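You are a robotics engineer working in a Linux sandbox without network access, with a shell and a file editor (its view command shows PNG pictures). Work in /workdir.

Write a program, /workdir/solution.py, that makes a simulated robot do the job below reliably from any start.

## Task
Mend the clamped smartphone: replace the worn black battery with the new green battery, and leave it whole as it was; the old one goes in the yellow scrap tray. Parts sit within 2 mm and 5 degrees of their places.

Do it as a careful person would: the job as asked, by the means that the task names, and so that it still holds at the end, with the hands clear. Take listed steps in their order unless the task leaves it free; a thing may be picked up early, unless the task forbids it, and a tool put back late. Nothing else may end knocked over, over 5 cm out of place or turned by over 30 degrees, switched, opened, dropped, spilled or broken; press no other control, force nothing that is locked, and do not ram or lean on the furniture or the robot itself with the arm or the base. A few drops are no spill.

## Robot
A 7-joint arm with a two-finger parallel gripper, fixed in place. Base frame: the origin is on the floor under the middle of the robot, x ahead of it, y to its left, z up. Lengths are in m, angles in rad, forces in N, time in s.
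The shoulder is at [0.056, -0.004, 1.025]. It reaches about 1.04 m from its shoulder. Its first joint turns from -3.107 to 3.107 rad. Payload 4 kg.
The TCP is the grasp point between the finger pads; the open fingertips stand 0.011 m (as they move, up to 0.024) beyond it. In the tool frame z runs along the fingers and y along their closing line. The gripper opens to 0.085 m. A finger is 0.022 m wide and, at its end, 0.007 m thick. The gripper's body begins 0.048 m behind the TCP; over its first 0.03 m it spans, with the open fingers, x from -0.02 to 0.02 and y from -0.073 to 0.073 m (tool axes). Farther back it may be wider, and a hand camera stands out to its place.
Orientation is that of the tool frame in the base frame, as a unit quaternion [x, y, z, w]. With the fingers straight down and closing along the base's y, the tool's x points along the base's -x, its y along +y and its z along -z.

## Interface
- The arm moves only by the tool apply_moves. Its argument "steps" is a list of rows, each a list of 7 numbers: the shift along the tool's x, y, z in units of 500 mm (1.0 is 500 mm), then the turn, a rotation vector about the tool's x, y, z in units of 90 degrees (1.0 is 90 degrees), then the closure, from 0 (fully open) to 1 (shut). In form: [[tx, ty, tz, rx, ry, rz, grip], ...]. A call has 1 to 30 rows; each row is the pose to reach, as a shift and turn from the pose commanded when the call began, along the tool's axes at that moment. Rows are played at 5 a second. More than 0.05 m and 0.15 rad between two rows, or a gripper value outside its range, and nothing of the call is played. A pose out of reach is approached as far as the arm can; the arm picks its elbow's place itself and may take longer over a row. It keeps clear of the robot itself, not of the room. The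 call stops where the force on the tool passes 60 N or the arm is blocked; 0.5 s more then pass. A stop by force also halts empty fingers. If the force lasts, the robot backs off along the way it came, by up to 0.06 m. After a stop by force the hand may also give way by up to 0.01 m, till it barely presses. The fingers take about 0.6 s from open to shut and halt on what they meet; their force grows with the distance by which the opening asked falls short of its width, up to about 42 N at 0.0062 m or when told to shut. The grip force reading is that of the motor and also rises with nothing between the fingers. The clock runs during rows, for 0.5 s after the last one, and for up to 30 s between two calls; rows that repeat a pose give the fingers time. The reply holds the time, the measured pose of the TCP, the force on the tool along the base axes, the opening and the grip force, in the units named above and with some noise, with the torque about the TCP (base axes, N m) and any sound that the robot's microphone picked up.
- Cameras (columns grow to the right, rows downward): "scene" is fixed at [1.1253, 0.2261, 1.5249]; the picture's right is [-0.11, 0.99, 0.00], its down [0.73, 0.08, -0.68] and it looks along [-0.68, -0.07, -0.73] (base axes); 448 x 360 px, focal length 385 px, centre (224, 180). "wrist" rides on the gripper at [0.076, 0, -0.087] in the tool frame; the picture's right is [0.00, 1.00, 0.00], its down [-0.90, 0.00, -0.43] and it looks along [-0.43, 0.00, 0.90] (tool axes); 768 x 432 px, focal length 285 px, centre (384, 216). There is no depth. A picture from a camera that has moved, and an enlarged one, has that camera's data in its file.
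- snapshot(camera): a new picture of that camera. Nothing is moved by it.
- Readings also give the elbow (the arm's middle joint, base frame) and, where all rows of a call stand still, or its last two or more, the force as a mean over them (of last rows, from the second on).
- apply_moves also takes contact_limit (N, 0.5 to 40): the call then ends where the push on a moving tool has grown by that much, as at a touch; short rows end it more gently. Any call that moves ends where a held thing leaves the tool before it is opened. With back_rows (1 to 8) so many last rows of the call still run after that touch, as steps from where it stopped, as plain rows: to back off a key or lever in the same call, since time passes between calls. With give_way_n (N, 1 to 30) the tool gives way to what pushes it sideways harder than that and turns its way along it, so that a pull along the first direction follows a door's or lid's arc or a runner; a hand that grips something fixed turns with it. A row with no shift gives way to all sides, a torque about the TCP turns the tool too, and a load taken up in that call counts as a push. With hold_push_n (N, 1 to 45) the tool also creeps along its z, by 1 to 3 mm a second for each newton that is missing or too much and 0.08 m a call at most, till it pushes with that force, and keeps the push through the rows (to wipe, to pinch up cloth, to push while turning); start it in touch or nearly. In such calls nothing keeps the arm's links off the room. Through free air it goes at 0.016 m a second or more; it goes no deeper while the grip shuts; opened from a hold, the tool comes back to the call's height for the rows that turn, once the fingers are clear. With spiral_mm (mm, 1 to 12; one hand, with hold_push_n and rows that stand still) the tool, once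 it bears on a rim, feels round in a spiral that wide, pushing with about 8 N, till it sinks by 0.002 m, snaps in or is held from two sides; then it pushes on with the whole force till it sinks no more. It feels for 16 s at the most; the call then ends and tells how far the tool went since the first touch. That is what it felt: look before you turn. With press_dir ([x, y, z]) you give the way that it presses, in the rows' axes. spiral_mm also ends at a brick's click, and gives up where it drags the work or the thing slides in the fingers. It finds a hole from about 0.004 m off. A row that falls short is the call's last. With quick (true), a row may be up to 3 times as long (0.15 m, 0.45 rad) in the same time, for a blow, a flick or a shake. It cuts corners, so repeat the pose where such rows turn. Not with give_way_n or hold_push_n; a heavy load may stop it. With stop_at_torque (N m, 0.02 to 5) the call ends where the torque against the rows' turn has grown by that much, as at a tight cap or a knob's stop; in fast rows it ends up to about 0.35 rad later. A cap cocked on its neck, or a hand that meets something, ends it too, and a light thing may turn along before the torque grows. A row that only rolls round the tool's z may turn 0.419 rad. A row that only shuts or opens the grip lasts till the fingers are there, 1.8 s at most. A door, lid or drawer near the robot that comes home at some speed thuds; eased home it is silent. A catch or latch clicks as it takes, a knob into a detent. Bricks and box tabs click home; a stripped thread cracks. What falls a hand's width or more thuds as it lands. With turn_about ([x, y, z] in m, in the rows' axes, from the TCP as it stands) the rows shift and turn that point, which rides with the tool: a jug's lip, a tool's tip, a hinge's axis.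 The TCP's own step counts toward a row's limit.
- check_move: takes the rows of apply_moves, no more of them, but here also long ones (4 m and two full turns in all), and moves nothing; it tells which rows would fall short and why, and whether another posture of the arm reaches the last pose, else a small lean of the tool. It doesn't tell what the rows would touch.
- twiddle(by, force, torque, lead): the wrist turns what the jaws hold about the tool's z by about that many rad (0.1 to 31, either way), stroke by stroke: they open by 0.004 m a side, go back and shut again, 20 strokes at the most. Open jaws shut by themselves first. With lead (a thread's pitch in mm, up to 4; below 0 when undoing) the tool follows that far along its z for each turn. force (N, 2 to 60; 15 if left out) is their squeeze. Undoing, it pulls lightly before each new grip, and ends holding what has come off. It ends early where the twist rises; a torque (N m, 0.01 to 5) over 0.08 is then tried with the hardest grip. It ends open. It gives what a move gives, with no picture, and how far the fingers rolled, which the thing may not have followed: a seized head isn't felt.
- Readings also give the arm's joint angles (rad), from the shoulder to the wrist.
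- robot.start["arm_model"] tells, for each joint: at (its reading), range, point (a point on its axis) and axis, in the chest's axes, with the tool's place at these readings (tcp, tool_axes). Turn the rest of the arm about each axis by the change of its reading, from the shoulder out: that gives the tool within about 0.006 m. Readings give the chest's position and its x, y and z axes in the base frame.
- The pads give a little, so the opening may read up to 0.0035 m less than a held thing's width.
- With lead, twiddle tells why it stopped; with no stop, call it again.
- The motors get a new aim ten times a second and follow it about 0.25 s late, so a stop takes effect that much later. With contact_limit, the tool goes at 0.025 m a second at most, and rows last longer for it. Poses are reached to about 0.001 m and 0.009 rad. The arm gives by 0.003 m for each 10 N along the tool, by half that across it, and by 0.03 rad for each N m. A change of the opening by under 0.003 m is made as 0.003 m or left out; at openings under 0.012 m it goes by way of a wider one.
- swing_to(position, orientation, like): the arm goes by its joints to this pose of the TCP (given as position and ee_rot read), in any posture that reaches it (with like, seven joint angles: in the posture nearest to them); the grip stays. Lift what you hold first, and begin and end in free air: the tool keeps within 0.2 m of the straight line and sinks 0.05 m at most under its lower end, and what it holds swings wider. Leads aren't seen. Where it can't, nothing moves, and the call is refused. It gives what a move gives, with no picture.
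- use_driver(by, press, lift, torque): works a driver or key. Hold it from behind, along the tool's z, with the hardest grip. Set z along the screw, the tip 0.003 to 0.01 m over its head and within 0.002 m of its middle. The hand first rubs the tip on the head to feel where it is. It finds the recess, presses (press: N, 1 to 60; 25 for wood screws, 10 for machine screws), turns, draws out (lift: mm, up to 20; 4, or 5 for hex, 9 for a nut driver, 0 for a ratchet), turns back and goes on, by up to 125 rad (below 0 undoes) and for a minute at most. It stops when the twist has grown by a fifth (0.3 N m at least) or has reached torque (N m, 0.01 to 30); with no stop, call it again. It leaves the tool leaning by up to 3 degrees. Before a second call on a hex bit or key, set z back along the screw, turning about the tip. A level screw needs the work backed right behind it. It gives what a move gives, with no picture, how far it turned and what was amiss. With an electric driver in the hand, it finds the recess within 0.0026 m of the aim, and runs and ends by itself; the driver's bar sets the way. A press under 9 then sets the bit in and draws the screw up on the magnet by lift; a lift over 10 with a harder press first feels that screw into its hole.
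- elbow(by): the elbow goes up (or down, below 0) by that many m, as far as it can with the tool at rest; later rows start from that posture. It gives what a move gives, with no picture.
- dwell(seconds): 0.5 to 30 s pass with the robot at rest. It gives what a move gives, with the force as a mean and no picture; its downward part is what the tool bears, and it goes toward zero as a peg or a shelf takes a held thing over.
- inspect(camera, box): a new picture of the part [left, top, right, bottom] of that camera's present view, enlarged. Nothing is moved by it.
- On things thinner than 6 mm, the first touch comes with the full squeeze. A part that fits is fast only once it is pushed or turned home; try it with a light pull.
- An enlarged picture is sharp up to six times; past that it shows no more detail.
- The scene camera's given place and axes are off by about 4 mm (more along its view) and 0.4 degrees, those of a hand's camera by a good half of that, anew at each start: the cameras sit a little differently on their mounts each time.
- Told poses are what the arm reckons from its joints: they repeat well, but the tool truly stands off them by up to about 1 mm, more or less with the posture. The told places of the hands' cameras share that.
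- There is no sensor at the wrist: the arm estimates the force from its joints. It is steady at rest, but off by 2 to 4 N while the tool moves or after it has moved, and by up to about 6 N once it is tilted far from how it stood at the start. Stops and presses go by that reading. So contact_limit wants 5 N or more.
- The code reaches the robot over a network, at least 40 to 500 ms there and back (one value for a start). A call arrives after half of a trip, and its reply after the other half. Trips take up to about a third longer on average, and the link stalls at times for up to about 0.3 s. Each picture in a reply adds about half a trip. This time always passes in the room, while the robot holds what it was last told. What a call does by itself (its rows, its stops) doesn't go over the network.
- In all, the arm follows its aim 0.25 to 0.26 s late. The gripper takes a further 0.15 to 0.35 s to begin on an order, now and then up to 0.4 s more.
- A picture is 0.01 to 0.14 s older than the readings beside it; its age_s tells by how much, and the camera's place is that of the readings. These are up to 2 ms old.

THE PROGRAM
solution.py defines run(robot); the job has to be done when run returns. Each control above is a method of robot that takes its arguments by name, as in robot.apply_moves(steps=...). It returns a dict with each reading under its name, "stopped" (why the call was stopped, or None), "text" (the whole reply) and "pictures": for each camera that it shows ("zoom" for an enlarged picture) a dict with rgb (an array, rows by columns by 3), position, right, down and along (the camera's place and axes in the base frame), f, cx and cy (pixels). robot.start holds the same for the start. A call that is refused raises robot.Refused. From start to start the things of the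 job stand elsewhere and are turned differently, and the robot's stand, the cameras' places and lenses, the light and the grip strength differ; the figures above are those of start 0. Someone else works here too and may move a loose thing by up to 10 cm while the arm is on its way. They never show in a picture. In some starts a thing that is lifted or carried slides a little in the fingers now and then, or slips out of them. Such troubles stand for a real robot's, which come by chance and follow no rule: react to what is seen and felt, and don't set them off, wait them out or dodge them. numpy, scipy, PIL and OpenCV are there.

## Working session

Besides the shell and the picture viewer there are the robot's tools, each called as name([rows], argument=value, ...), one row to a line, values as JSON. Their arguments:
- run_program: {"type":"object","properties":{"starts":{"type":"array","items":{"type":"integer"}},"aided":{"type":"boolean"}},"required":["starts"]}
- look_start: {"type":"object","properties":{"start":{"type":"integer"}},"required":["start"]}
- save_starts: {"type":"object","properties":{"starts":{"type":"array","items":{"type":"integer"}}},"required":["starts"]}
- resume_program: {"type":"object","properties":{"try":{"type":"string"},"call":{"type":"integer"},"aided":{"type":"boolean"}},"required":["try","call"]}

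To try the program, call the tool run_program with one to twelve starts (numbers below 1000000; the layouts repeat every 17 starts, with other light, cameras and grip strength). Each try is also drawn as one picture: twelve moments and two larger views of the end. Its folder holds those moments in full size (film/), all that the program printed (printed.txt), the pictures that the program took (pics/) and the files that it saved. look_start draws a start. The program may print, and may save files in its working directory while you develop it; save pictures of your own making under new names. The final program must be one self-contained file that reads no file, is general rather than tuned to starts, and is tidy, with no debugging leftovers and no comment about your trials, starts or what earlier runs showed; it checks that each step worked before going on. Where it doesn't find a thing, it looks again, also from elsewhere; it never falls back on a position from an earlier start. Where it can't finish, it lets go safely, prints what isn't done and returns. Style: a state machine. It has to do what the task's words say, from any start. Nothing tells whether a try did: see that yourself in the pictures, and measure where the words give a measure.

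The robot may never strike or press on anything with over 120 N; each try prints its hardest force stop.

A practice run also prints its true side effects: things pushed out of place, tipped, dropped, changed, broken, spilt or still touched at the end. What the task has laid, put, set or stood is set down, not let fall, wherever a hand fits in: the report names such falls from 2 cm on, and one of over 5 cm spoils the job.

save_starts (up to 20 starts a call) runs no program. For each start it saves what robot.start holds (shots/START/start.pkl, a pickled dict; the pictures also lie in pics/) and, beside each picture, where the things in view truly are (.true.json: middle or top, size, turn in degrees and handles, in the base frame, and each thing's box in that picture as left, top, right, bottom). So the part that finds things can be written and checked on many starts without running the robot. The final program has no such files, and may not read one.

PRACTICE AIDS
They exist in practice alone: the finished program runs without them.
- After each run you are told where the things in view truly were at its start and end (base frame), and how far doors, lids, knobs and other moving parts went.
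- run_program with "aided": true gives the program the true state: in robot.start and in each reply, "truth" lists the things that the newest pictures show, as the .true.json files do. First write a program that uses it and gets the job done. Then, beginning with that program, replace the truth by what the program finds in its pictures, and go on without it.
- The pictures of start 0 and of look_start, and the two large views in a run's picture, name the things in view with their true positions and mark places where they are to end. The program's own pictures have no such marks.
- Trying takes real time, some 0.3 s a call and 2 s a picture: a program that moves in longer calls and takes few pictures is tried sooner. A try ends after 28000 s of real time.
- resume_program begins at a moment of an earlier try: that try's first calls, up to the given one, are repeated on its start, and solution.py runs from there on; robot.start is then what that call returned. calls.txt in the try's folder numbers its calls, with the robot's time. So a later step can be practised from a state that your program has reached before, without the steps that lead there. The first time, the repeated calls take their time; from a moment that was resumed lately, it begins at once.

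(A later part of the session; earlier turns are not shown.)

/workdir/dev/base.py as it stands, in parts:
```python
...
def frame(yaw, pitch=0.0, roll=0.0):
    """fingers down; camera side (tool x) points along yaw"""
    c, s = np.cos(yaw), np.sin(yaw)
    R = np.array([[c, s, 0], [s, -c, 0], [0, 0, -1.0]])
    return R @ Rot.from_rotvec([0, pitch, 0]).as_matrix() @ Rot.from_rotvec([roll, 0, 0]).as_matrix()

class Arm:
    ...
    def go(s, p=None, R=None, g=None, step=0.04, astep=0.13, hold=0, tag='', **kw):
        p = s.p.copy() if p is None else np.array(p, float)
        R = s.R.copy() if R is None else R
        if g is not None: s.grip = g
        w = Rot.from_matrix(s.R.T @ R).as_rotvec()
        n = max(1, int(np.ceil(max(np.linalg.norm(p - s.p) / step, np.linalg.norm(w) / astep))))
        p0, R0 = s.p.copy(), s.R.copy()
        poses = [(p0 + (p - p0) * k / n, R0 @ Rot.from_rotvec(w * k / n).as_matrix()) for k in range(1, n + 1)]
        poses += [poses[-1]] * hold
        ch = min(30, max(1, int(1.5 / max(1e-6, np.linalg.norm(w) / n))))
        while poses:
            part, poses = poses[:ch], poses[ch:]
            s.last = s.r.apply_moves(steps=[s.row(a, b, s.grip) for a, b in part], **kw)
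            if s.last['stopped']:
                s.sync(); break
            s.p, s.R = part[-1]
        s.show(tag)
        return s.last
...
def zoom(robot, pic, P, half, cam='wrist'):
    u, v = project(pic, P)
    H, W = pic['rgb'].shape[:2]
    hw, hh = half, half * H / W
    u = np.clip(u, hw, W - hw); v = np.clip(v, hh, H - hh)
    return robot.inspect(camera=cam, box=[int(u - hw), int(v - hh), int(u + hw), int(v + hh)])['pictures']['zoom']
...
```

run_program(starts=[0], aided=true)

```text
start 0: the program ran to its end; ended at 11 s after 16 calls; force stops 0; side effects: none; picture: runs/003_start0/film.png
truly, at the start (base frame, m): new green battery middle [0.533, 0.32, 0.771], turned -47.0 degrees; phone back cover middle [0.421, 0.407, 0.797], turned -45.0 degrees; yellow scrap tray top [0.594, 0.211, 0.766], turned -45.0 degrees; scrap tray middle [0.594, 0.211, 0.772], turned -45.0 degrees; phone leaflet middle [0.767, 0.063, 0.829], turned -45.0 degrees
truly, at the end (base frame, m): new green battery middle [0.533, 0.32, 0.771], turned -47.0 degrees; phone back cover middle [0.421, 0.407, 0.797], turned -45.0 degrees; yellow scrap tray top [0.594, 0.211, 0.766], turned -45.0 degrees; white phone middle [0.421, 0.647, 0.764], turned 45.0 degrees; scrap tray middle [0.594, 0.211, 0.772], turned -45.0 degrees; battery tester switch middle [0.684, 0.542, 0.786], turned to -14.0 degrees (shut -14.0, open 14.0); charger lead middle [0.431, 0.762, 0.762]; battery tester middle [0.718, 0.654, 0.799], turned -45.0 degrees
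truly, parts that move: tester charge key slides from 0 (shut) to 1 (open) mm: -0 at the start, -0 to -0 on the way, -0 at the end; battery tester switch turns from -14 (shut) to 14 (open) degrees: -14 at the start, -14 to -14 on the way, -14 at the end; tester contact lid turns from 0 (shut) to 105 (open) degrees: -0 at the start, -0 to -0 on the way, -0 at the end; UV lamp drawer slides from 0 (shut) to 165 (open) mm: 0 at the start, 0 to 0 on the way, 0 at the end
leaf t 2.5 p [0.6427, 0.0188, 1.0328] err [-81.9  -1.8  33.8] F [-1.2, -0.3, -0.4] T [0.02, -0.15, 0.1] w 0.0851 gf 0.1 ['out of reach, approached as far as the arm can: row 6 (row 6: joint 6, 7 at its end (1 is at the shoulder); short by 0.016 m and 0.052 rad)']
time_s: 2.5
position: [0.6427, 0.0188, 1.0328]
ee_rot: [-0.271, 0.963, 0.0, 0.001]
contact_force: [-1.2, -0.3, -0.4]
wrist_torque: [0.02, -0.15, 0.1]
width: 0.0851
gripper_force: 0.1
joint angles: [-0.344, 1.18, -1.885, 0.874, 1.447, 2.053, 3.067]
elbow: [0.4191, -0.143, 1.1911]
out of reach, approached as far as the arm can: row 6 (row 6: joint 6, 7 at its end (1 is at the shoulder); short by 0.016 m and 0.052 rad)
joints allow a turn about the tool's z of: [6.283, 0.0]
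chest position: [-0.0001, -0.0, 1.0247]
chest axes: [[1.0, 0.0, 0.0], [0.0, 1.0, 0.0], [0.0, 0.0, 1.0]]
dict_keys([])
{'position': array([ 0.5781, -0.0212,  1.1198]), 'right': array([-5.208e-01,  8.537e-01,  2.000e-04]), 'down': array([0.7697, 0.4694, 0.4328]), 'along': array([ 0.3694,  0.2255, -0.9015]), 'f': 497.8, 'cx': 422.4, 'cy': 133.1, 'age_s': 0.041, 'rgb': (432, 768, 3)}
phone t 7.7 p [0.4409, 0.4656, 0.9807] err [19.9 58.6 33.7] F [-0.9, -2.2, -1.9] T [0.38, -0.18, 0.02] w 0.0851 gf 0.1 []
phone t 8.9 p [0.4402, 0.465, 0.8909] err [19.2 58.  33.9] F [-0.2, -1.1, -0.7] T [0.36, -0.01, 0.08] w 0.0851 gf 0.1 []
side t 10.9 p [0.3556, 0.4135, 0.8711] err [ 5.3 77.2 34.1] F [1.9, -2.5, -2.4] T [0.18, 0.56, -0.3] w 0.0851 gf 0.1 []
```

```bash
cd /workdir; ls runs/003_start0 runs/003_start0/pics; cat runs/003_start0/calls.txt
```

```text
runs/003_start0:
calls.txt
film
film.png
pics
printed.txt
solution.py

runs/003_start0/pics:
000_scene.json
000_scene.png
000_wrist.json
000_wrist.png
002_wrist.json
002_wrist.png
003_zoom.json
003_zoom.png
004_zoom.json
004_zoom.png
005_zoom.json
005_zoom.png
006_zoom.json
006_zoom.png
007_zoom.json
007_zoom.png
008_zoom.json
008_zoom.png
009_zoom.json
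009_zoom.png
013_wrist.json
013_wrist.png
014_zoom.json
014_zoom.png
016_wrist.json
016_wrist.png
017_zoom.json
017_zoom.png
1 2.5 s apply_moves
2 2.6 s snapshot
3 2.7 s inspect
4 2.9 s inspect
5 3.0 s inspect
6 3.2 s inspect
7 3.3 s inspect
8 3.5 s inspect
9 3.6 s inspect
10 7.7 s apply_moves
11 8.9 s apply_moves
12 9.0 s snapshot
13 9.1 s inspect
14 10.9 s apply_moves
15 11.0 s snapshot
16 11.2 s inspect
```

View /workdir/runs/003_start0/film.png

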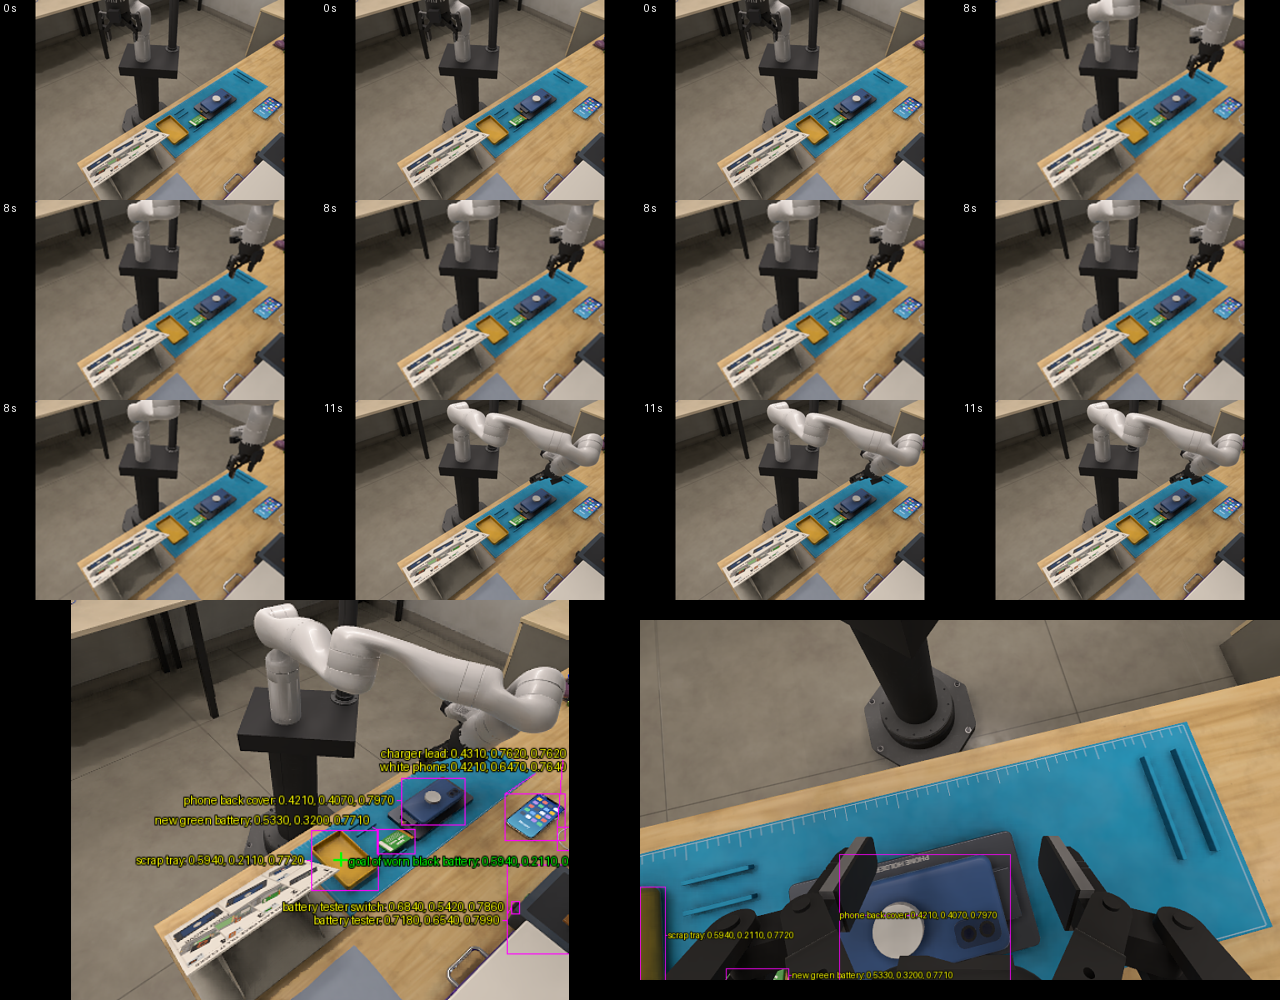

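```bash
cd /workdir; cat > dev/mont.py <<'EOF'
import sys
from PIL import Image, ImageDraw
out, cols, *files = sys.argv[1:]
cols=int(cols)
ims=[Image.open(f).convert('RGB') for f in files]
w=max(i.width for i in ims); h=max(i.height for i in ims)
W=Image.new('RGB',(w*cols,h*((len(ims)+cols-1)//cols)))
for k,(i,f) in enumerate(zip(ims,files)):
    ImageDraw.Draw(i).text((3,3),'/'.join(f.split('/')[-3:]).replace('/pics',''),fill=(255,255,0))
    W.paste(i,((k%cols)*w,(k//cols)*h))
W.save(out)
EOF
python3 dev/mont.py pics/m.png 2 runs/003_start0/pics/00[2-9]*.png
```

```text
(no output)
```

View /workdir/pics/m.png

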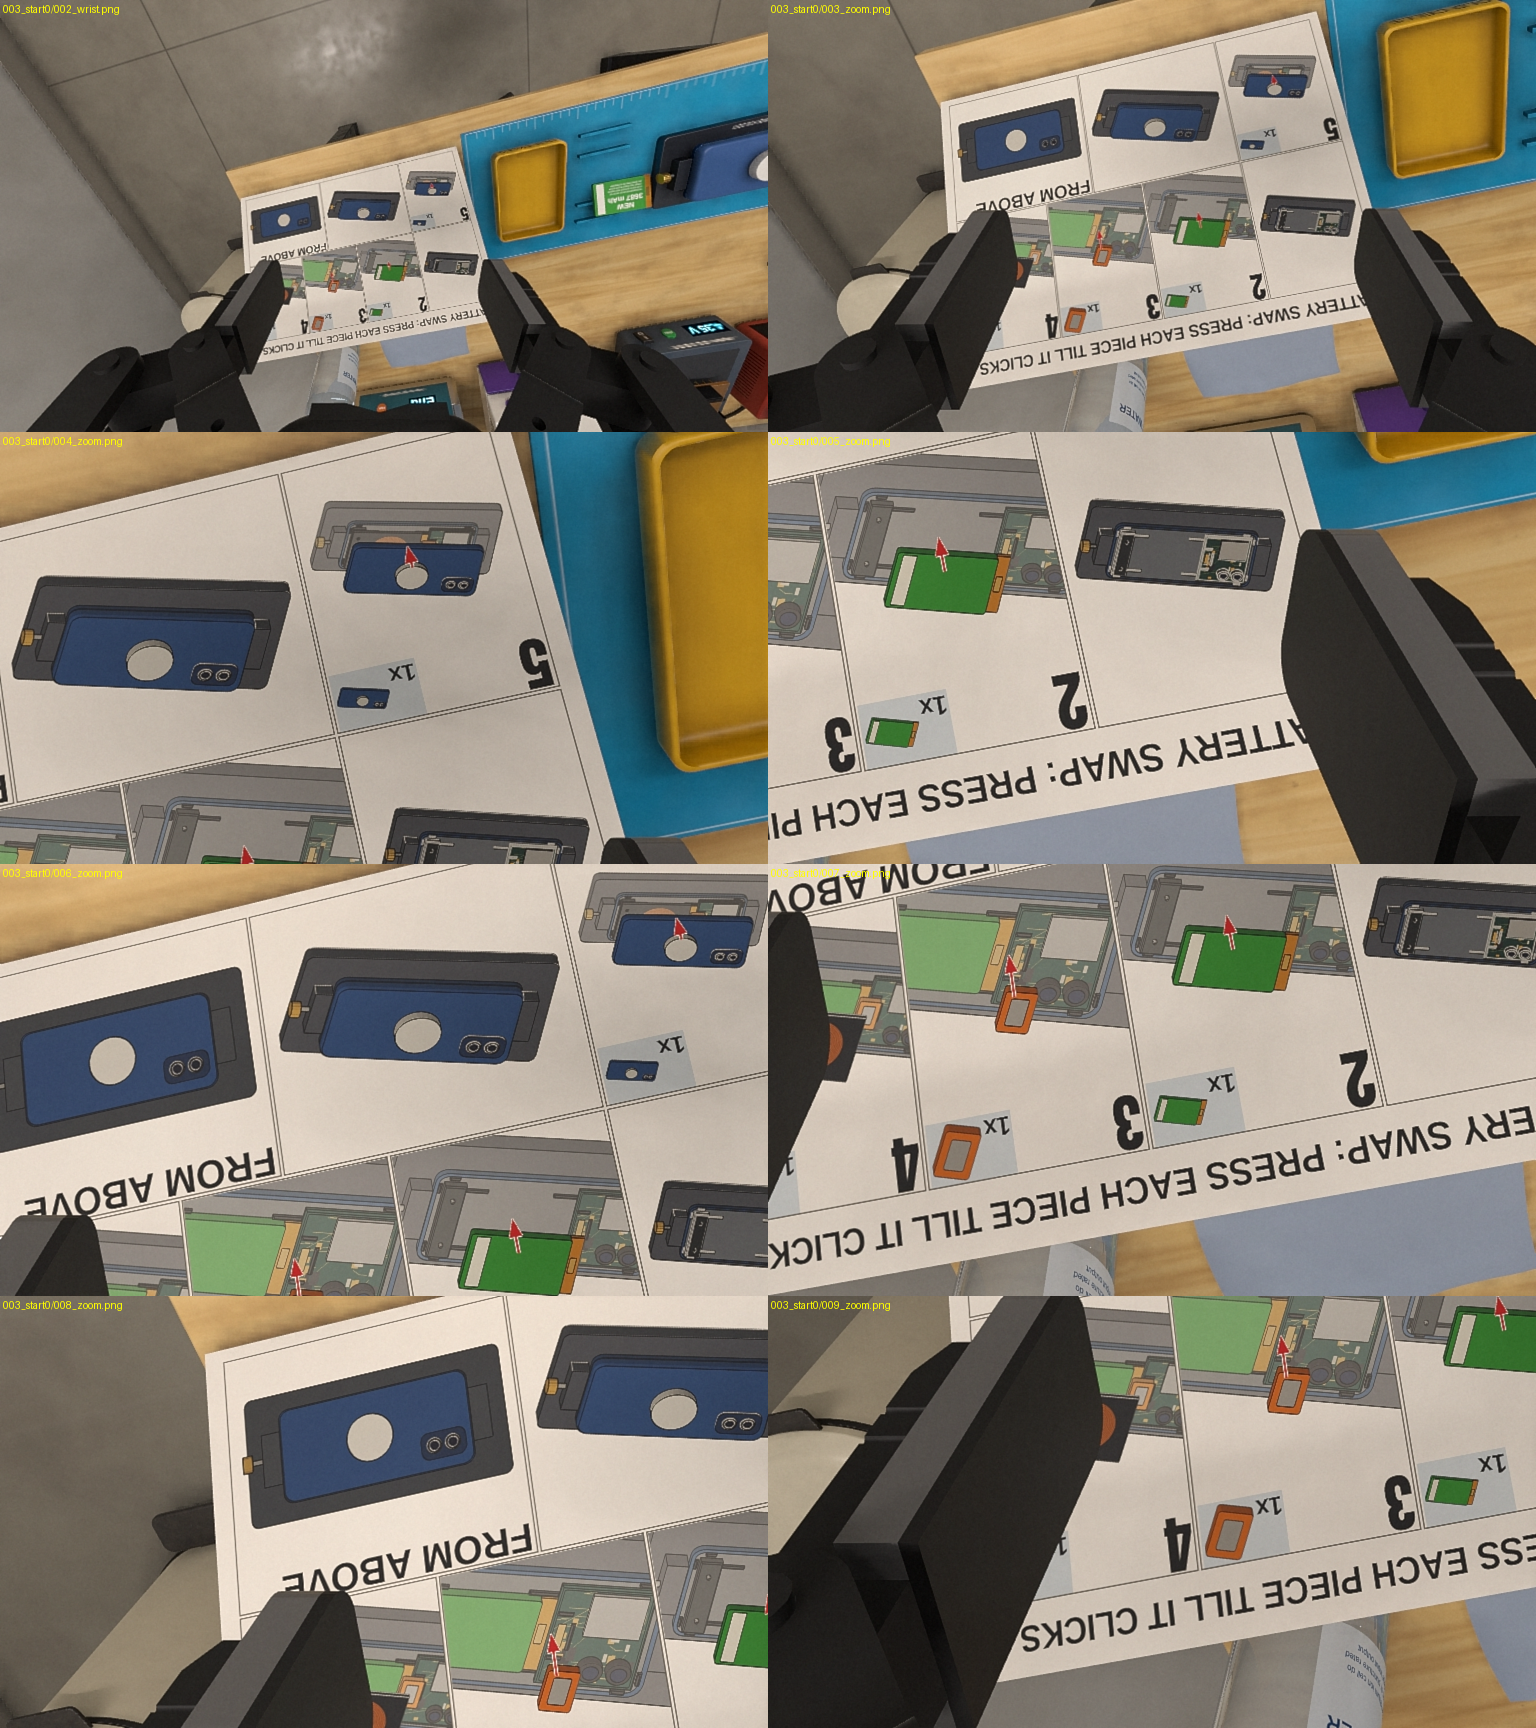

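```bash
cd /workdir; python3 - <<'EOF'
s=open('dev/base.py').read()
s=s.replace("if s.last['stopped']:","if s.last['stopped'] or 'out of reach' in s.last['text']:")
open('dev/base.py','w').write(s)
EOF
cat > dev/e1.py <<'EOF'
def run(robot):
    a = Arm(robot)
    C = np.array([0.421, 0.407, 0.797]); L = np.array([0.767, 0.063, 0.829])
    R = frame(np.radians(135))
    r = a.go(L + U*0.04 + Z*0.16, R, tag='leaf')
    print(r['text']); print(r.keys())
    pic = robot.snapshot(camera='wrist')['pictures']['wrist']
    z = zoom(robot, pic, L, 220)
    zoom(robot, pic, L + U*0.11 + V*0.04 + Z*0.03, 64)
    zoom(robot, pic, L + U*0.04 + V*0.04 + Z*0.03, 64)
    zoom(robot, pic, L - U*0.11 + V*0.04 + Z*0.03, 64)
    a.go(C + Z*0.15, R, tag='phone')
    r=a.go(C + Z*0.06 + U*0.04, R, tag='phone')
    print(r['text']); print(r['truth'])
    r = robot.snapshot(camera='wrist'); pic = r['pictures']['wrist']
    print(r['truth'])
    zoom(robot, pic, C, 200)
    r=a.go(C + Z*0.06 + U*0.09, frame(np.radians(135), 0.45), tag='phone')
    pic = robot.snapshot(camera='wrist')['pictures']['wrist']
    zoom(robot, pic, C, 200)
    a.go(C + Z*0.04 - V*0.06, frame(np.radians(45), 0.6), tag='side')
    pic = robot.snapshot(camera='wrist')['pictures']['wrist']
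    zoom(robot, pic, C, 200)
    r=a.go(C + Z*0.04 + V*0.06, frame(np.radians(45), -0.5), tag='side')
    print(r['text'])
    pic = robot.snapshot(camera='wrist')['pictures']['wrist']
    zoom(robot, pic, C, 200)
EOF
cat dev/base.py dev/e1.py > solution.py
```

```text
(no output)
```

run_program(starts=[0], aided=true)

```text
start 0: the program ran to its end; ended at 19 s after 20 calls; force stops 0; side effects: none; picture: runs/004_start0/film.png
truly, at the start (base frame, m): new green battery middle [0.533, 0.32, 0.771], turned -47.0 degrees; phone back cover middle [0.421, 0.407, 0.797], turned -45.0 degrees; yellow scrap tray top [0.594, 0.211, 0.766], turned -45.0 degrees; scrap tray middle [0.594, 0.211, 0.772], turned -45.0 degrees; phone leaflet middle [0.767, 0.063, 0.829], turned -45.0 degrees
truly, at the end (base frame, m): new green battery middle [0.533, 0.32, 0.771], turned -47.0 degrees; phone back cover middle [0.421, 0.407, 0.797], turned -45.0 degrees; yellow scrap tray top [0.594, 0.211, 0.766], turned -45.0 degrees; white phone middle [0.421, 0.647, 0.764], turned 45.0 degrees; battery tester switch middle [0.684, 0.542, 0.786], turned to -14.0 degrees (shut -14.0, open 14.0); scrap tray middle [0.594, 0.211, 0.772], turned -45.0 degrees; charger lead middle [0.431, 0.762, 0.762]; battery tester middle [0.718, 0.654, 0.799], turned -45.0 degrees; tester contact lid middle [0.729, 0.665, 0.834], turned to -0.0 degrees (shut 0.0, open 105.0); UV lamp drawer middle [0.874, 0.499, 0.78], slid to 0.0 (shut 0.0, open 0.165); UV curing lamp middle [0.898, 0.523, 0.812], turned -45.0 degrees
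truly, parts that move: ultrasonic bath start key slides from 0 (shut) to 1 (open) mm: -0 at the start, -0 to -0 on the way, -0 at the end; battery tester switch turns from -14 (shut) to 14 (open) degrees: -14 at the start, -14 to -14 on the way, -14 at the end; tester contact lid turns from 0 (shut) to 105 (open) degrees: -0 at the start, -0 to -0 on the way, -0 at the end; UV lamp drawer slides from 0 (shut) to 165 (open) mm: 0 at the start, 0 to 0 on the way, 0 at the end
, 0.797], 'size': [0.147, 0.072, 0.021], 'yaw': -45.0, 'tilt': 0, 'foot_top_z': [0.786, 0.807]}, {'name': 'yellow scrap tray', 'top': [0.594, 0.211, 0.766], 'size': [0.076, 0.116], 'yaw': -45.0}, {'name': 'scrap tray', 'centre': [0.594, 0.211, 0.772], 'size': [0.085, 0.125, 0.02], 'yaw': -45.0, 'tilt': 0, 'foot_top_z': [0.762, 0.782]}, {'name': 'white phone', 'centre': [0.421, 0.647, 0.764], 'size': [0.072, 0.007, 0.147], 'yaw': 45.0, 'tilt': 90, 'foot_top_z': [0.76, 0.767]}, {'name': 'battery tester switch', 'centre': [0.684, 0.542, 0.786], 'handles': [[0.681, 0.54, 0.786]], 'moves': 'turns', 'axis': [-0.71, 0.71, 0.0], 'pivot': [0.686, 0.544, 0.787], 'now': -14.0, 'shut_open': [-14.0, 14.0]}, {'name': 'battery tester', 'centre': [0.718, 0.654, 0.799], 'size': [0.16, 0.2, 0.078], 'yaw': -45.0, 'tilt': 0, 'foot_top_z': [0.76, 0.838]}, {'name': 'charger lead', 'centre': [0.431, 0.762, 0.762], 'corners': [[0.362, 0.878, 0.772], [0.351, 0.86, 0.765], [0.485, 0.682, 0.762], [0.514, 0.7, 0.762]], 'top_z': 0.772}, {'name': 'tester contact lid', 'centre': [0.729, 0.665, 0.834], 'handles': [[0.694, 0.631, 0.848]], 'moves': 'turns', 'axis': [-0.71, 0.71, 0.0], 'pivot': [0.769, 0.706, 0.832], 'now': -0.0, 'shut_open': [0.0, 105.0]}, {'name': 'UV lamp drawer', 'centre': [0.874, 0.499, 0.78], 'handles': [[0.8, 0.425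, 0.796]], 'moves': 'slides', 'axis': [-0.71, -0.71, 0.0], 'now': 0.0, 'shut_open': [0.0, 0.165]}]
phone t 10.2 p [0.4844, 0.3429, 0.8586] err [-0.2 -0.5  1.6] F [-1.6, 1.2, -2.1] T [-0.06, -0.18, -0.07] w 0.0851 gf 0.1 []
side t 14.5 p [0.379, 0.3643, 0.8384] err [ 0.4 -0.3  1.4] F [-2.1, 1.0, 0.7] T [-0.06, -0.41, -0.21] w 0.0851 gf 0.0 []
side t 18.3 p [0.4586, 0.4441, 0.8383] err [0. 0. 0.] F [0.6, -1.0, -1.9] T [0.05, 0.33, -0.06] w 0.0851 gf 0.0 ['out of reach, approached as far as the arm can: row 9 (row 9: joint 6 at its end (1 is at the shoulder); short by 0.007 m and 0.07 rad)']
time_s: 18.3
position: [0.4586, 0.4441, 0.8383]
ee_rot: [0.902, 0.375, -0.199, 0.08]
contact_force: [0.6, -1.0, -1.9]
wrist_torque: [0.05, 0.33, -0.06]
width: 0.0851
gripper_force: 0.0
joint angles: [0.855, 1.36, 0.365, 0.188, -0.363, 2.039, -0.003]
elbow: [0.334, 0.307, 1.1109]
out of reach, approached as far as the arm can: row 9 (row 9: joint 6 at its end (1 is at the shoulder); short by 0.007 m and 0.07 rad)
joints allow a turn about the tool's z of: [2.967, -2.967]
chest position: [-0.0001, -0.0, 1.0247]
chest axes: [[1.0, 0.0, 0.0], [0.0, 1.0, 0.0], [0.0, 0.0, 1.0]]
```

```bash
cd /workdir; head -c 3000 runs/004_start0/printed.txt; ls runs/004_start0/pics/*.png; python3 dev/mont.py pics/m.png 2 $(ls runs/004_start0/pics/*.png | tail -n +4 | head -4);  python3 dev/mont.py pics/m2.png 2 $(ls runs/004_start0/pics/*.png | tail -n 8)
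```

```text
leaf t 2.8 p [0.7332, 0.0311, 1.0105] err [0. 0. 0.] F [-1.4, 1.5, -1.3] T [-0.38, -0.18, 0.06] w 0.0851 gf 0.1 ['out of reach, approached as far as the arm can: row 9 (row 9: joint 4 at its end (1 is at the shoulder); short by 0.03 m and 0.07 rad)']
time_s: 2.8
position: [0.7332, 0.0311, 1.0105]
ee_rot: [0.317, 0.948, -0.001, 0.002]
contact_force: [-1.4, 1.5, -1.3]
wrist_torque: [-0.38, -0.18, 0.06]
width: 0.0851
gripper_force: 0.1
joint angles: [0.045, 1.164, -0.733, 0.017, 0.731, 1.962, 2.438]
elbow: [0.4451, 0.01, 1.1951]
out of reach, approached as far as the arm can: row 9 (row 9: joint 4 at its end (1 is at the shoulder); short by 0.03 m and 0.07 rad)
joints allow a turn about the tool's z of: [5.411, -0.524]
chest position: [-0.0001, -0.0, 1.0247]
chest axes: [[1.0, 0.0, 0.0], [0.0, 1.0, 0.0], [0.0, 0.0, 1.0]]
dict_keys(['stopped', 'text', 'time_s', 'position', 'ee_rot', 'contact_force', 'wrist_torque', 'width', 'gripper_force', 'joint angles', 'elbow', 'out of reach, approached as far as the arm can', "joints allow a turn about the tool's z of", 'chest position', 'chest axes', 'truth', 'pictures'])
phone t 7.3 p [0.421, 0.4069, 0.9479] err [-0.  -0.1  0.9] F [-0.3, -1.6, -2.0] T [0.34, -0.05, 0.04] w 0.0851 gf 0.0 []
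phone t 8.5 p [0.4494, 0.3784, 0.8579] err [ 0.1 -0.3  0.9] F [-1.5, 0.1, -1.4] T [0.12, -0.08, -0.03] w 0.0851 gf 0.1 []
time_s: 8.5
position: [0.4494, 0.3784, 0.8579]
ee_rot: [0.38, 0.925, 0.0, -0.001]
contact_force: [-1.5, 0.1, -1.4]
wrist_torque: [0.12, -0.08, -0.03]
width: 0.0851
gripper_force: 0.1
joint angles: [0.365, 0.869, -0.771, 1.403, 0.63, 1.122, 1.129]
elbow: [0.36, 0.107, 1.3]
joints allow a turn about the tool's z of: [5.411, -2.269]
chest position: [-0.0001, -0.0, 1.0247]
chest axes: [[1.0, 0.0, 0.0], [0.0, 1.0, 0.0], [0.0, 0.0, 1.0]]
[{'name': 'new green battery', 'centre': [0.533, 0.32, 0.771], 'size': [0.072, 0.044, 0.005], 'yaw': -47.0, 'tilt': 17, 'foot_top_z': [0.762, 0.78]}, {'name': 'phone back cover', 'centre': [0.421, 0.407, 0.797], 'size': [0.147, 0.072, 0.021], 'yaw': -45.0, 'tilt': 0, 'foot_top_z': [0.786, 0.807]}, {'name': 'yellow scrap tray', 'top': [0.594, 0.211, 0.766], 'size': [0.076, 0.116], 'yaw': -45.0}, {'name': 'scrap tray', 'centre': [0.594, 0.211, 0.772], 'size': [0.085, 0.125, 0.02], 'yaw': -45.0, 'tilt': 0, 'foot_top_z': [0.762, 0.782]}, {'name': 'white phone', 'centre': [0.421, 0.647, 0.764], 'size': [0.072, 0.007, 0.147], 'yaw': 45.0, 'tilt': 90, 'foot_top_z': [0.76, 0.767]}, {'name': 'battery tester switch', 'centre': [0.684, 0.542, 0.786], 'handles': [[0.681, 0.54, 0.786]], 'moves': 'turns', 'axis': [-0.71, 0.71, 0.0], 'pivot': [0.686, 0.544, 0.787], 'now': -14.0, 'shut_open': [-14.0, 14.0]}, {'name': 'battery tester', 'centre': [0.718, 0.654, 0.799], 'size': [0.16, 0.2, 0.078], 'yaw': -45.0, 'tilt': 0, 'foot_top_z': [0.76, 0.838]}, {'name': 'charger lead', 'centre': [0.431, 0.762, 0.762], 'corners': [[0.362, 0.878, 0.772], [0.351, 0.86, 0.765], [0.485, 0.682, 0.762], [0.514, 0runs/004_start0/pics/000_scene.png
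runs/004_start0/pics/000_wrist.png
runs/004_start0/pics/002_wrist.png
runs/004_start0/pics/003_zoom.png
runs/004_start0/pics/004_zoom.png
runs/004_start0/pics/005_zoom.png
runs/004_start0/pics/006_zoom.png
runs/004_start0/pics/010_wrist.png
runs/004_start0/pics/011_zoom.png
runs/004_start0/pics/013_wrist.png
runs/004_start0/pics/014_zoom.png
runs/004_start0/pics/018_wrist.png
runs/004_start0/pics/019_zoom.png
runs/004_start0/pics/021_wrist.png
runs/004_start0/pics/022_zoom.png
```

View /workdir/pics/m.png

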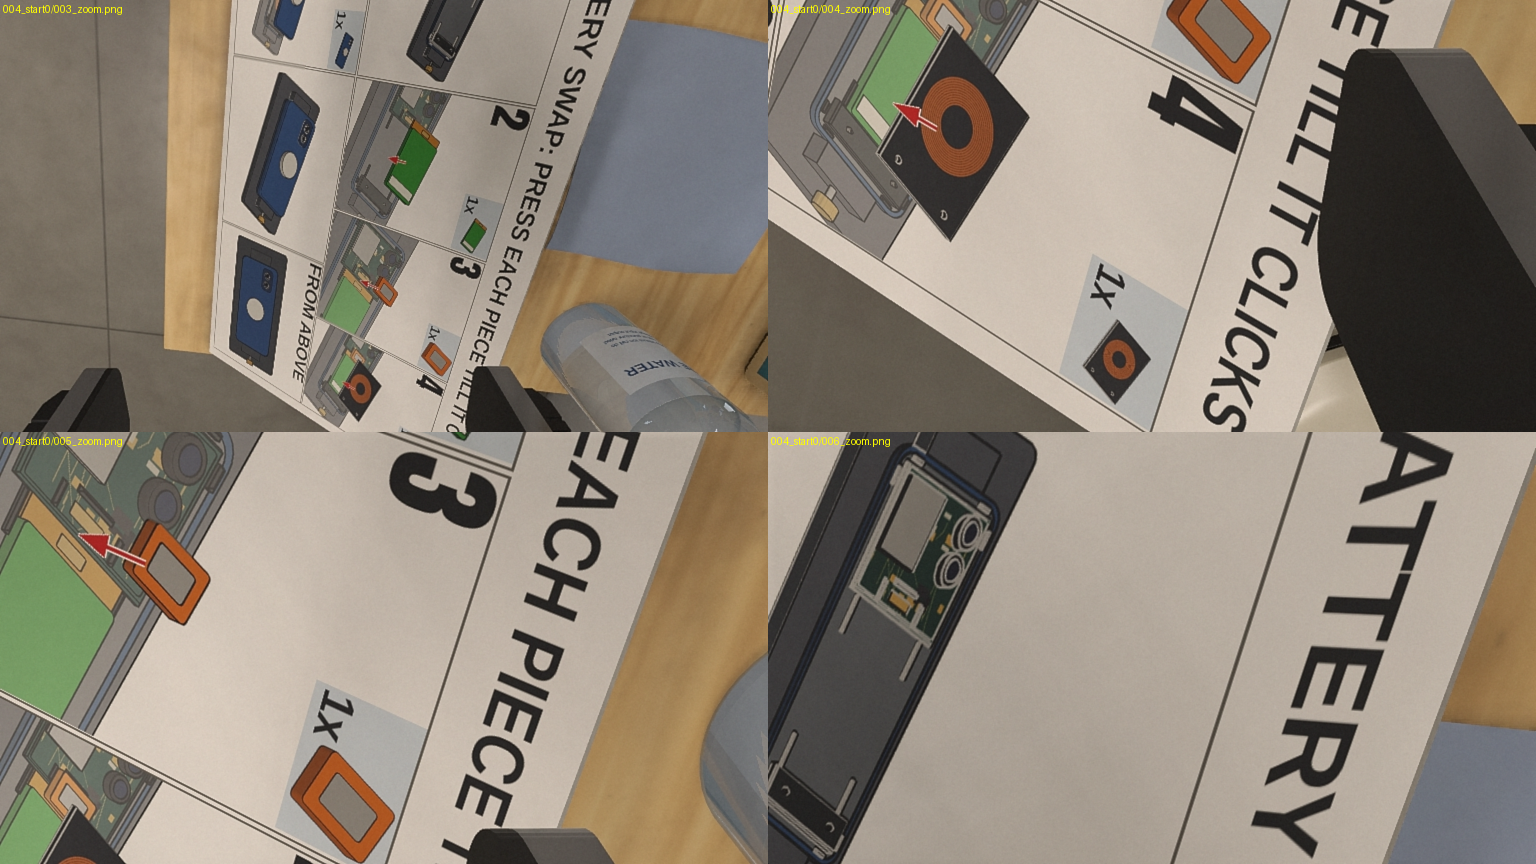

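View /workdir/pics/m2.png

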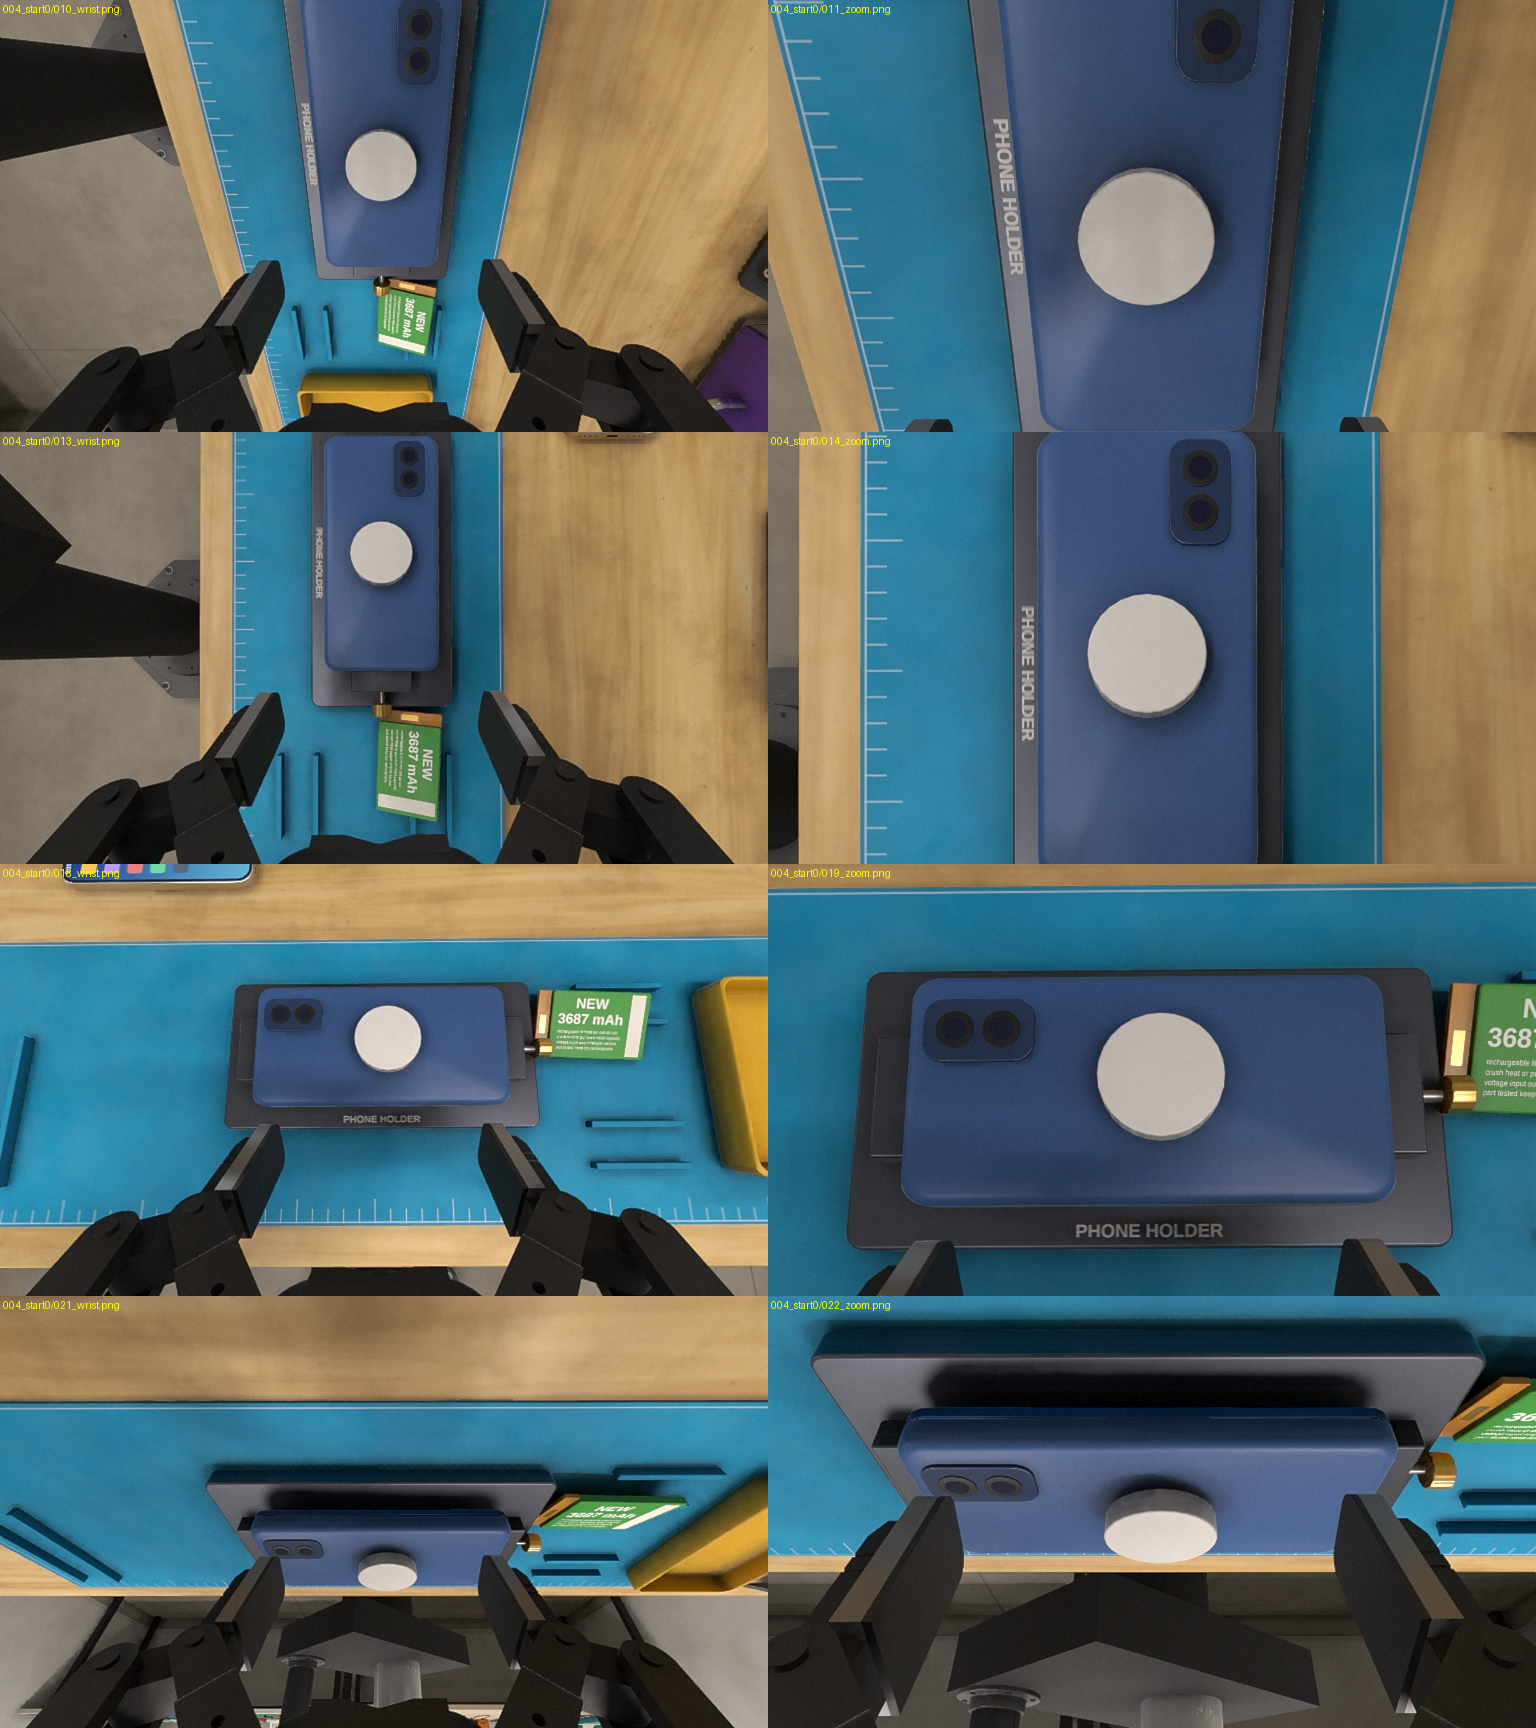

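```bash
cd /workdir; cat >> dev/base.py <<'EOF'
def tip(w):
    return 0.011 + 0.05715 * (np.sqrt(1 - (-0.087 + w / 2 / 0.05715) ** 2) - 0.755)
def gw(w): return float(np.clip(1 - w / 0.085, 0, 1))
def snap(robot, cam='wrist'):
    r = robot.snapshot(camera=cam)
    for t in r.get('truth', []):
        if any(k in t['name'] for k in ('cover','green','worn','coil','conn','plug','flex','bridge')): print('   ', t)
    return r['pictures'][cam]
EOF
cat > dev/e1.py <<'EOF'
def run(robot):
    a = Arm(robot)
    C = np.array([0.421, 0.407, 0.0])
    R = frame(np.radians(135))
    a.go(C + Z*0.90, R, g=gw(0.055), tag='above')
    a.go(C + Z*0.83, tag='near')
    a.go(C + Z*(0.796+tip(0.036)), step=0.01, contact_limit=8, tag='down')
    snap(robot)
    a.go(g=1, tag='shut')
    snap(robot)
    for k in range(8):
        a.go(a.p + Z*0.002, hold=2, tag='pull')
    snap(robot)
    a.go(a.p + Z*0.04, tag='up')
    snap(robot)
    P = C - U*0.19
    a.go(P + Z*a.p[2], tag='over')
    snap(robot)
    a.go(P + Z*0.81, tag='lower')
    a.go(P + Z*0.785, step=0.003, contact_limit=6, tag='set')
    a.go(g=gw(0.055), tag='open')
    snap(robot)
    a.go(a.p + Z*0.08, tag='up')
    snap(robot)
    a.go(C + Z*0.86 + U*0.09, frame(np.radians(135), 0.45), g=0, tag='look')
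    pic = snap(robot)
    zoom(robot, pic, C + Z*0.785, 200)
    a.go(C + Z*0.84 - V*0.07, frame(np.radians(45), 0.45), tag='look')
    pic = snap(robot)
    zoom(robot, pic, C + Z*0.785, 170)
    a.go(C + Z*0.84 + V*0.04, frame(np.radians(45), -0.4), tag='look')
    pic = snap(robot)
    zoom(robot, pic, C + Z*0.785, 200)
EOF
cat dev/base.py dev/e1.py > solution.py
```

```text
(no output)
```

run_program(starts=[0], aided=true)

```text
start 0: the program ran to its end; ended at 35 s after 35 calls; force stops 0; side effects: none; picture: runs/005_start0/film.png
truly, at the start (base frame, m): new green battery middle [0.533, 0.32, 0.771], turned -47.0 degrees; phone back cover middle [0.421, 0.407, 0.797], turned -45.0 degrees; yellow scrap tray top [0.594, 0.211, 0.766], turned -45.0 degrees; scrap tray middle [0.594, 0.211, 0.772], turned -45.0 degrees; phone leaflet middle [0.767, 0.063, 0.829], turned -45.0 degrees
truly, at the end (base frame, m): new green battery middle [0.533, 0.32, 0.771], turned -47.0 degrees; battery connector middle [0.406, 0.421, 0.791], turned -45.0 degrees; charging coil plate middle [0.441, 0.386, 0.793], turned -45.0 degrees; phone back cover middle [0.288, 0.543, 0.776], turned -45.0 degrees; worn black battery middle [0.433, 0.395, 0.788], turned -45.0 degrees; yellow scrap tray top [0.594, 0.211, 0.766], turned -45.0 degrees; white phone middle [0.421, 0.647, 0.764], turned 45.0 degrees; battery tester switch middle [0.684, 0.542, 0.786], turned to -14.0 degrees (shut -14.0, open 14.0); scrap tray middle [0.594, 0.211, 0.772], turned -45.0 degrees; charger lead middle [0.431, 0.762, 0.762]; battery tester middle [0.718, 0.654, 0.799], turned -45.0 degrees; tester contact lid middle [0.729, 0.665, 0.834], turned to -0.0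 degrees (shut 0.0, open 105.0); UV lamp drawer middle [0.874, 0.499, 0.78], slid to 0.0 (shut 0.0, open 0.165)
truly, parts that move: tester charge key slides from 0 (shut) to 1 (open) mm: -0 at the start, -0 to -0 on the way, -0 at the end; battery tester switch turns from -14 (shut) to 14 (open) degrees: -14 at the start, -14 to -14 on the way, -14 at the end; tester contact lid turns from 0 (shut) to 105 (open) degrees: -0 at the start, -0 to -0 on the way, -0 at the end; warming plate switch turns from -14 (shut) to 14 (open) degrees: -14 at the start, -14 to -14 on the way, -14 at the end; UV lamp drawer slides from 0 (shut) to 165 (open) mm: 0 at the start, 0 to 0 on the way, 0 at the end
tre': [0.533, 0.32, 0.771], 'size': [0.072, 0.044, 0.005], 'yaw': -47.0, 'tilt': 17, 'foot_top_z': [0.762, 0.78]}
    {'name': 'battery connector', 'centre': [0.406, 0.421, 0.791], 'size': [0.016, 0.024, 0.004], 'yaw': -45.0, 'tilt': 0, 'foot_top_z': [0.789, 0.793]}
    {'name': 'charging coil plate', 'centre': [0.441, 0.386, 0.793], 'size': [0.078, 0.056, 0.003], 'yaw': -45.0, 'tilt': 0, 'foot_top_z': [0.791, 0.794]}
    {'name': 'phone back cover', 'centre': [0.288, 0.543, 0.776], 'size': [0.147, 0.072, 0.021], 'yaw': -45.0, 'tilt': 6, 'foot_top_z': [0.762, 0.79]}
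    {'name': 'worn black battery', 'centre': [0.433, 0.395, 0.788], 'size': [0.072, 0.044, 0.005], 'yaw': -45.0, 'tilt': 0, 'foot_top_z': [0.786, 0.791]}
look t 31.8 p [0.3703, 0.3562, 0.8418] err [-1.2 -1.3  1.8] F [-2.1, 1.1, -1.0] T [-0.09, -0.34, -0.23] w 0.0848 gf 0.2 []
    {'name': 'new green battery', 'centre': [0.533, 0.32, 0.771], 'size': [0.072, 0.044, 0.005], 'yaw': -47.0, 'tilt': 17, 'foot_top_z': [0.762, 0.78]}
    {'name': 'battery connector', 'centre': [0.406, 0.421, 0.791], 'size': [0.016, 0.024, 0.004], 'yaw': -45.0, 'tilt': 0, 'foot_top_z': [0.789, 0.793]}
    {'name': 'charging coil plate', 'centre': [0.441, 0.386, 0.793], 'size': [0.078, 0.056, 0.003], 'yaw': -45.0, 'tilt': 0, 'foot_top_z': [0.791, 0.794]}
    {'name': 'phone back cover', 'centre': [0.288, 0.543, 0.776], 'size': [0.147, 0.072, 0.021], 'yaw': -45.0, 'tilt': 6, 'foot_top_z': [0.762, 0.79]}
    {'name': 'worn black battery', 'centre': [0.433, 0.395, 0.788], 'size': [0.072, 0.044, 0.005], 'yaw': -45.0, 'tilt': 0, 'foot_top_z': [0.786, 0.791]}
look t 34.6 p [0.4484, 0.4342, 0.8423] err [-0.9 -1.1  2.3] F [1.0, -0.9, -0.9] T [0.07, 0.28, -0.2] w 0.0848 gf 0.0 []
    {'name': 'new green battery', 'centre': [0.533, 0.32, 0.771], 'size': [0.072, 0.044, 0.005], 'yaw': -47.0, 'tilt': 17, 'foot_top_z': [0.762, 0.78]}
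    {'name': 'battery connector', 'centre': [0.406, 0.421, 0.791], 'size': [0.016, 0.024, 0.004], 'yaw': -45.0, 'tilt': 0, 'foot_top_z': [0.789, 0.793]}
    {'name': 'charging coil plate', 'centre': [0.441, 0.386, 0.793], 'size': [0.078, 0.056, 0.003], 'yaw': -45.0, 'tilt': 0, 'foot_top_z': [0.791, 0.794]}
    {'name': 'phone back cover', 'centre': [0.288, 0.543, 0.776], 'size': [0.147, 0.072, 0.021], 'yaw': -45.0, 'tilt': 6, 'foot_top_z': [0.762, 0.79]}
    {'name': 'worn black battery', 'centre': [0.433, 0.395, 0.788], 'size': [0.072, 0.044, 0.005], 'yaw': -45.0, 'tilt': 0, 'foot_top_z': [0.786, 0.791]}
```

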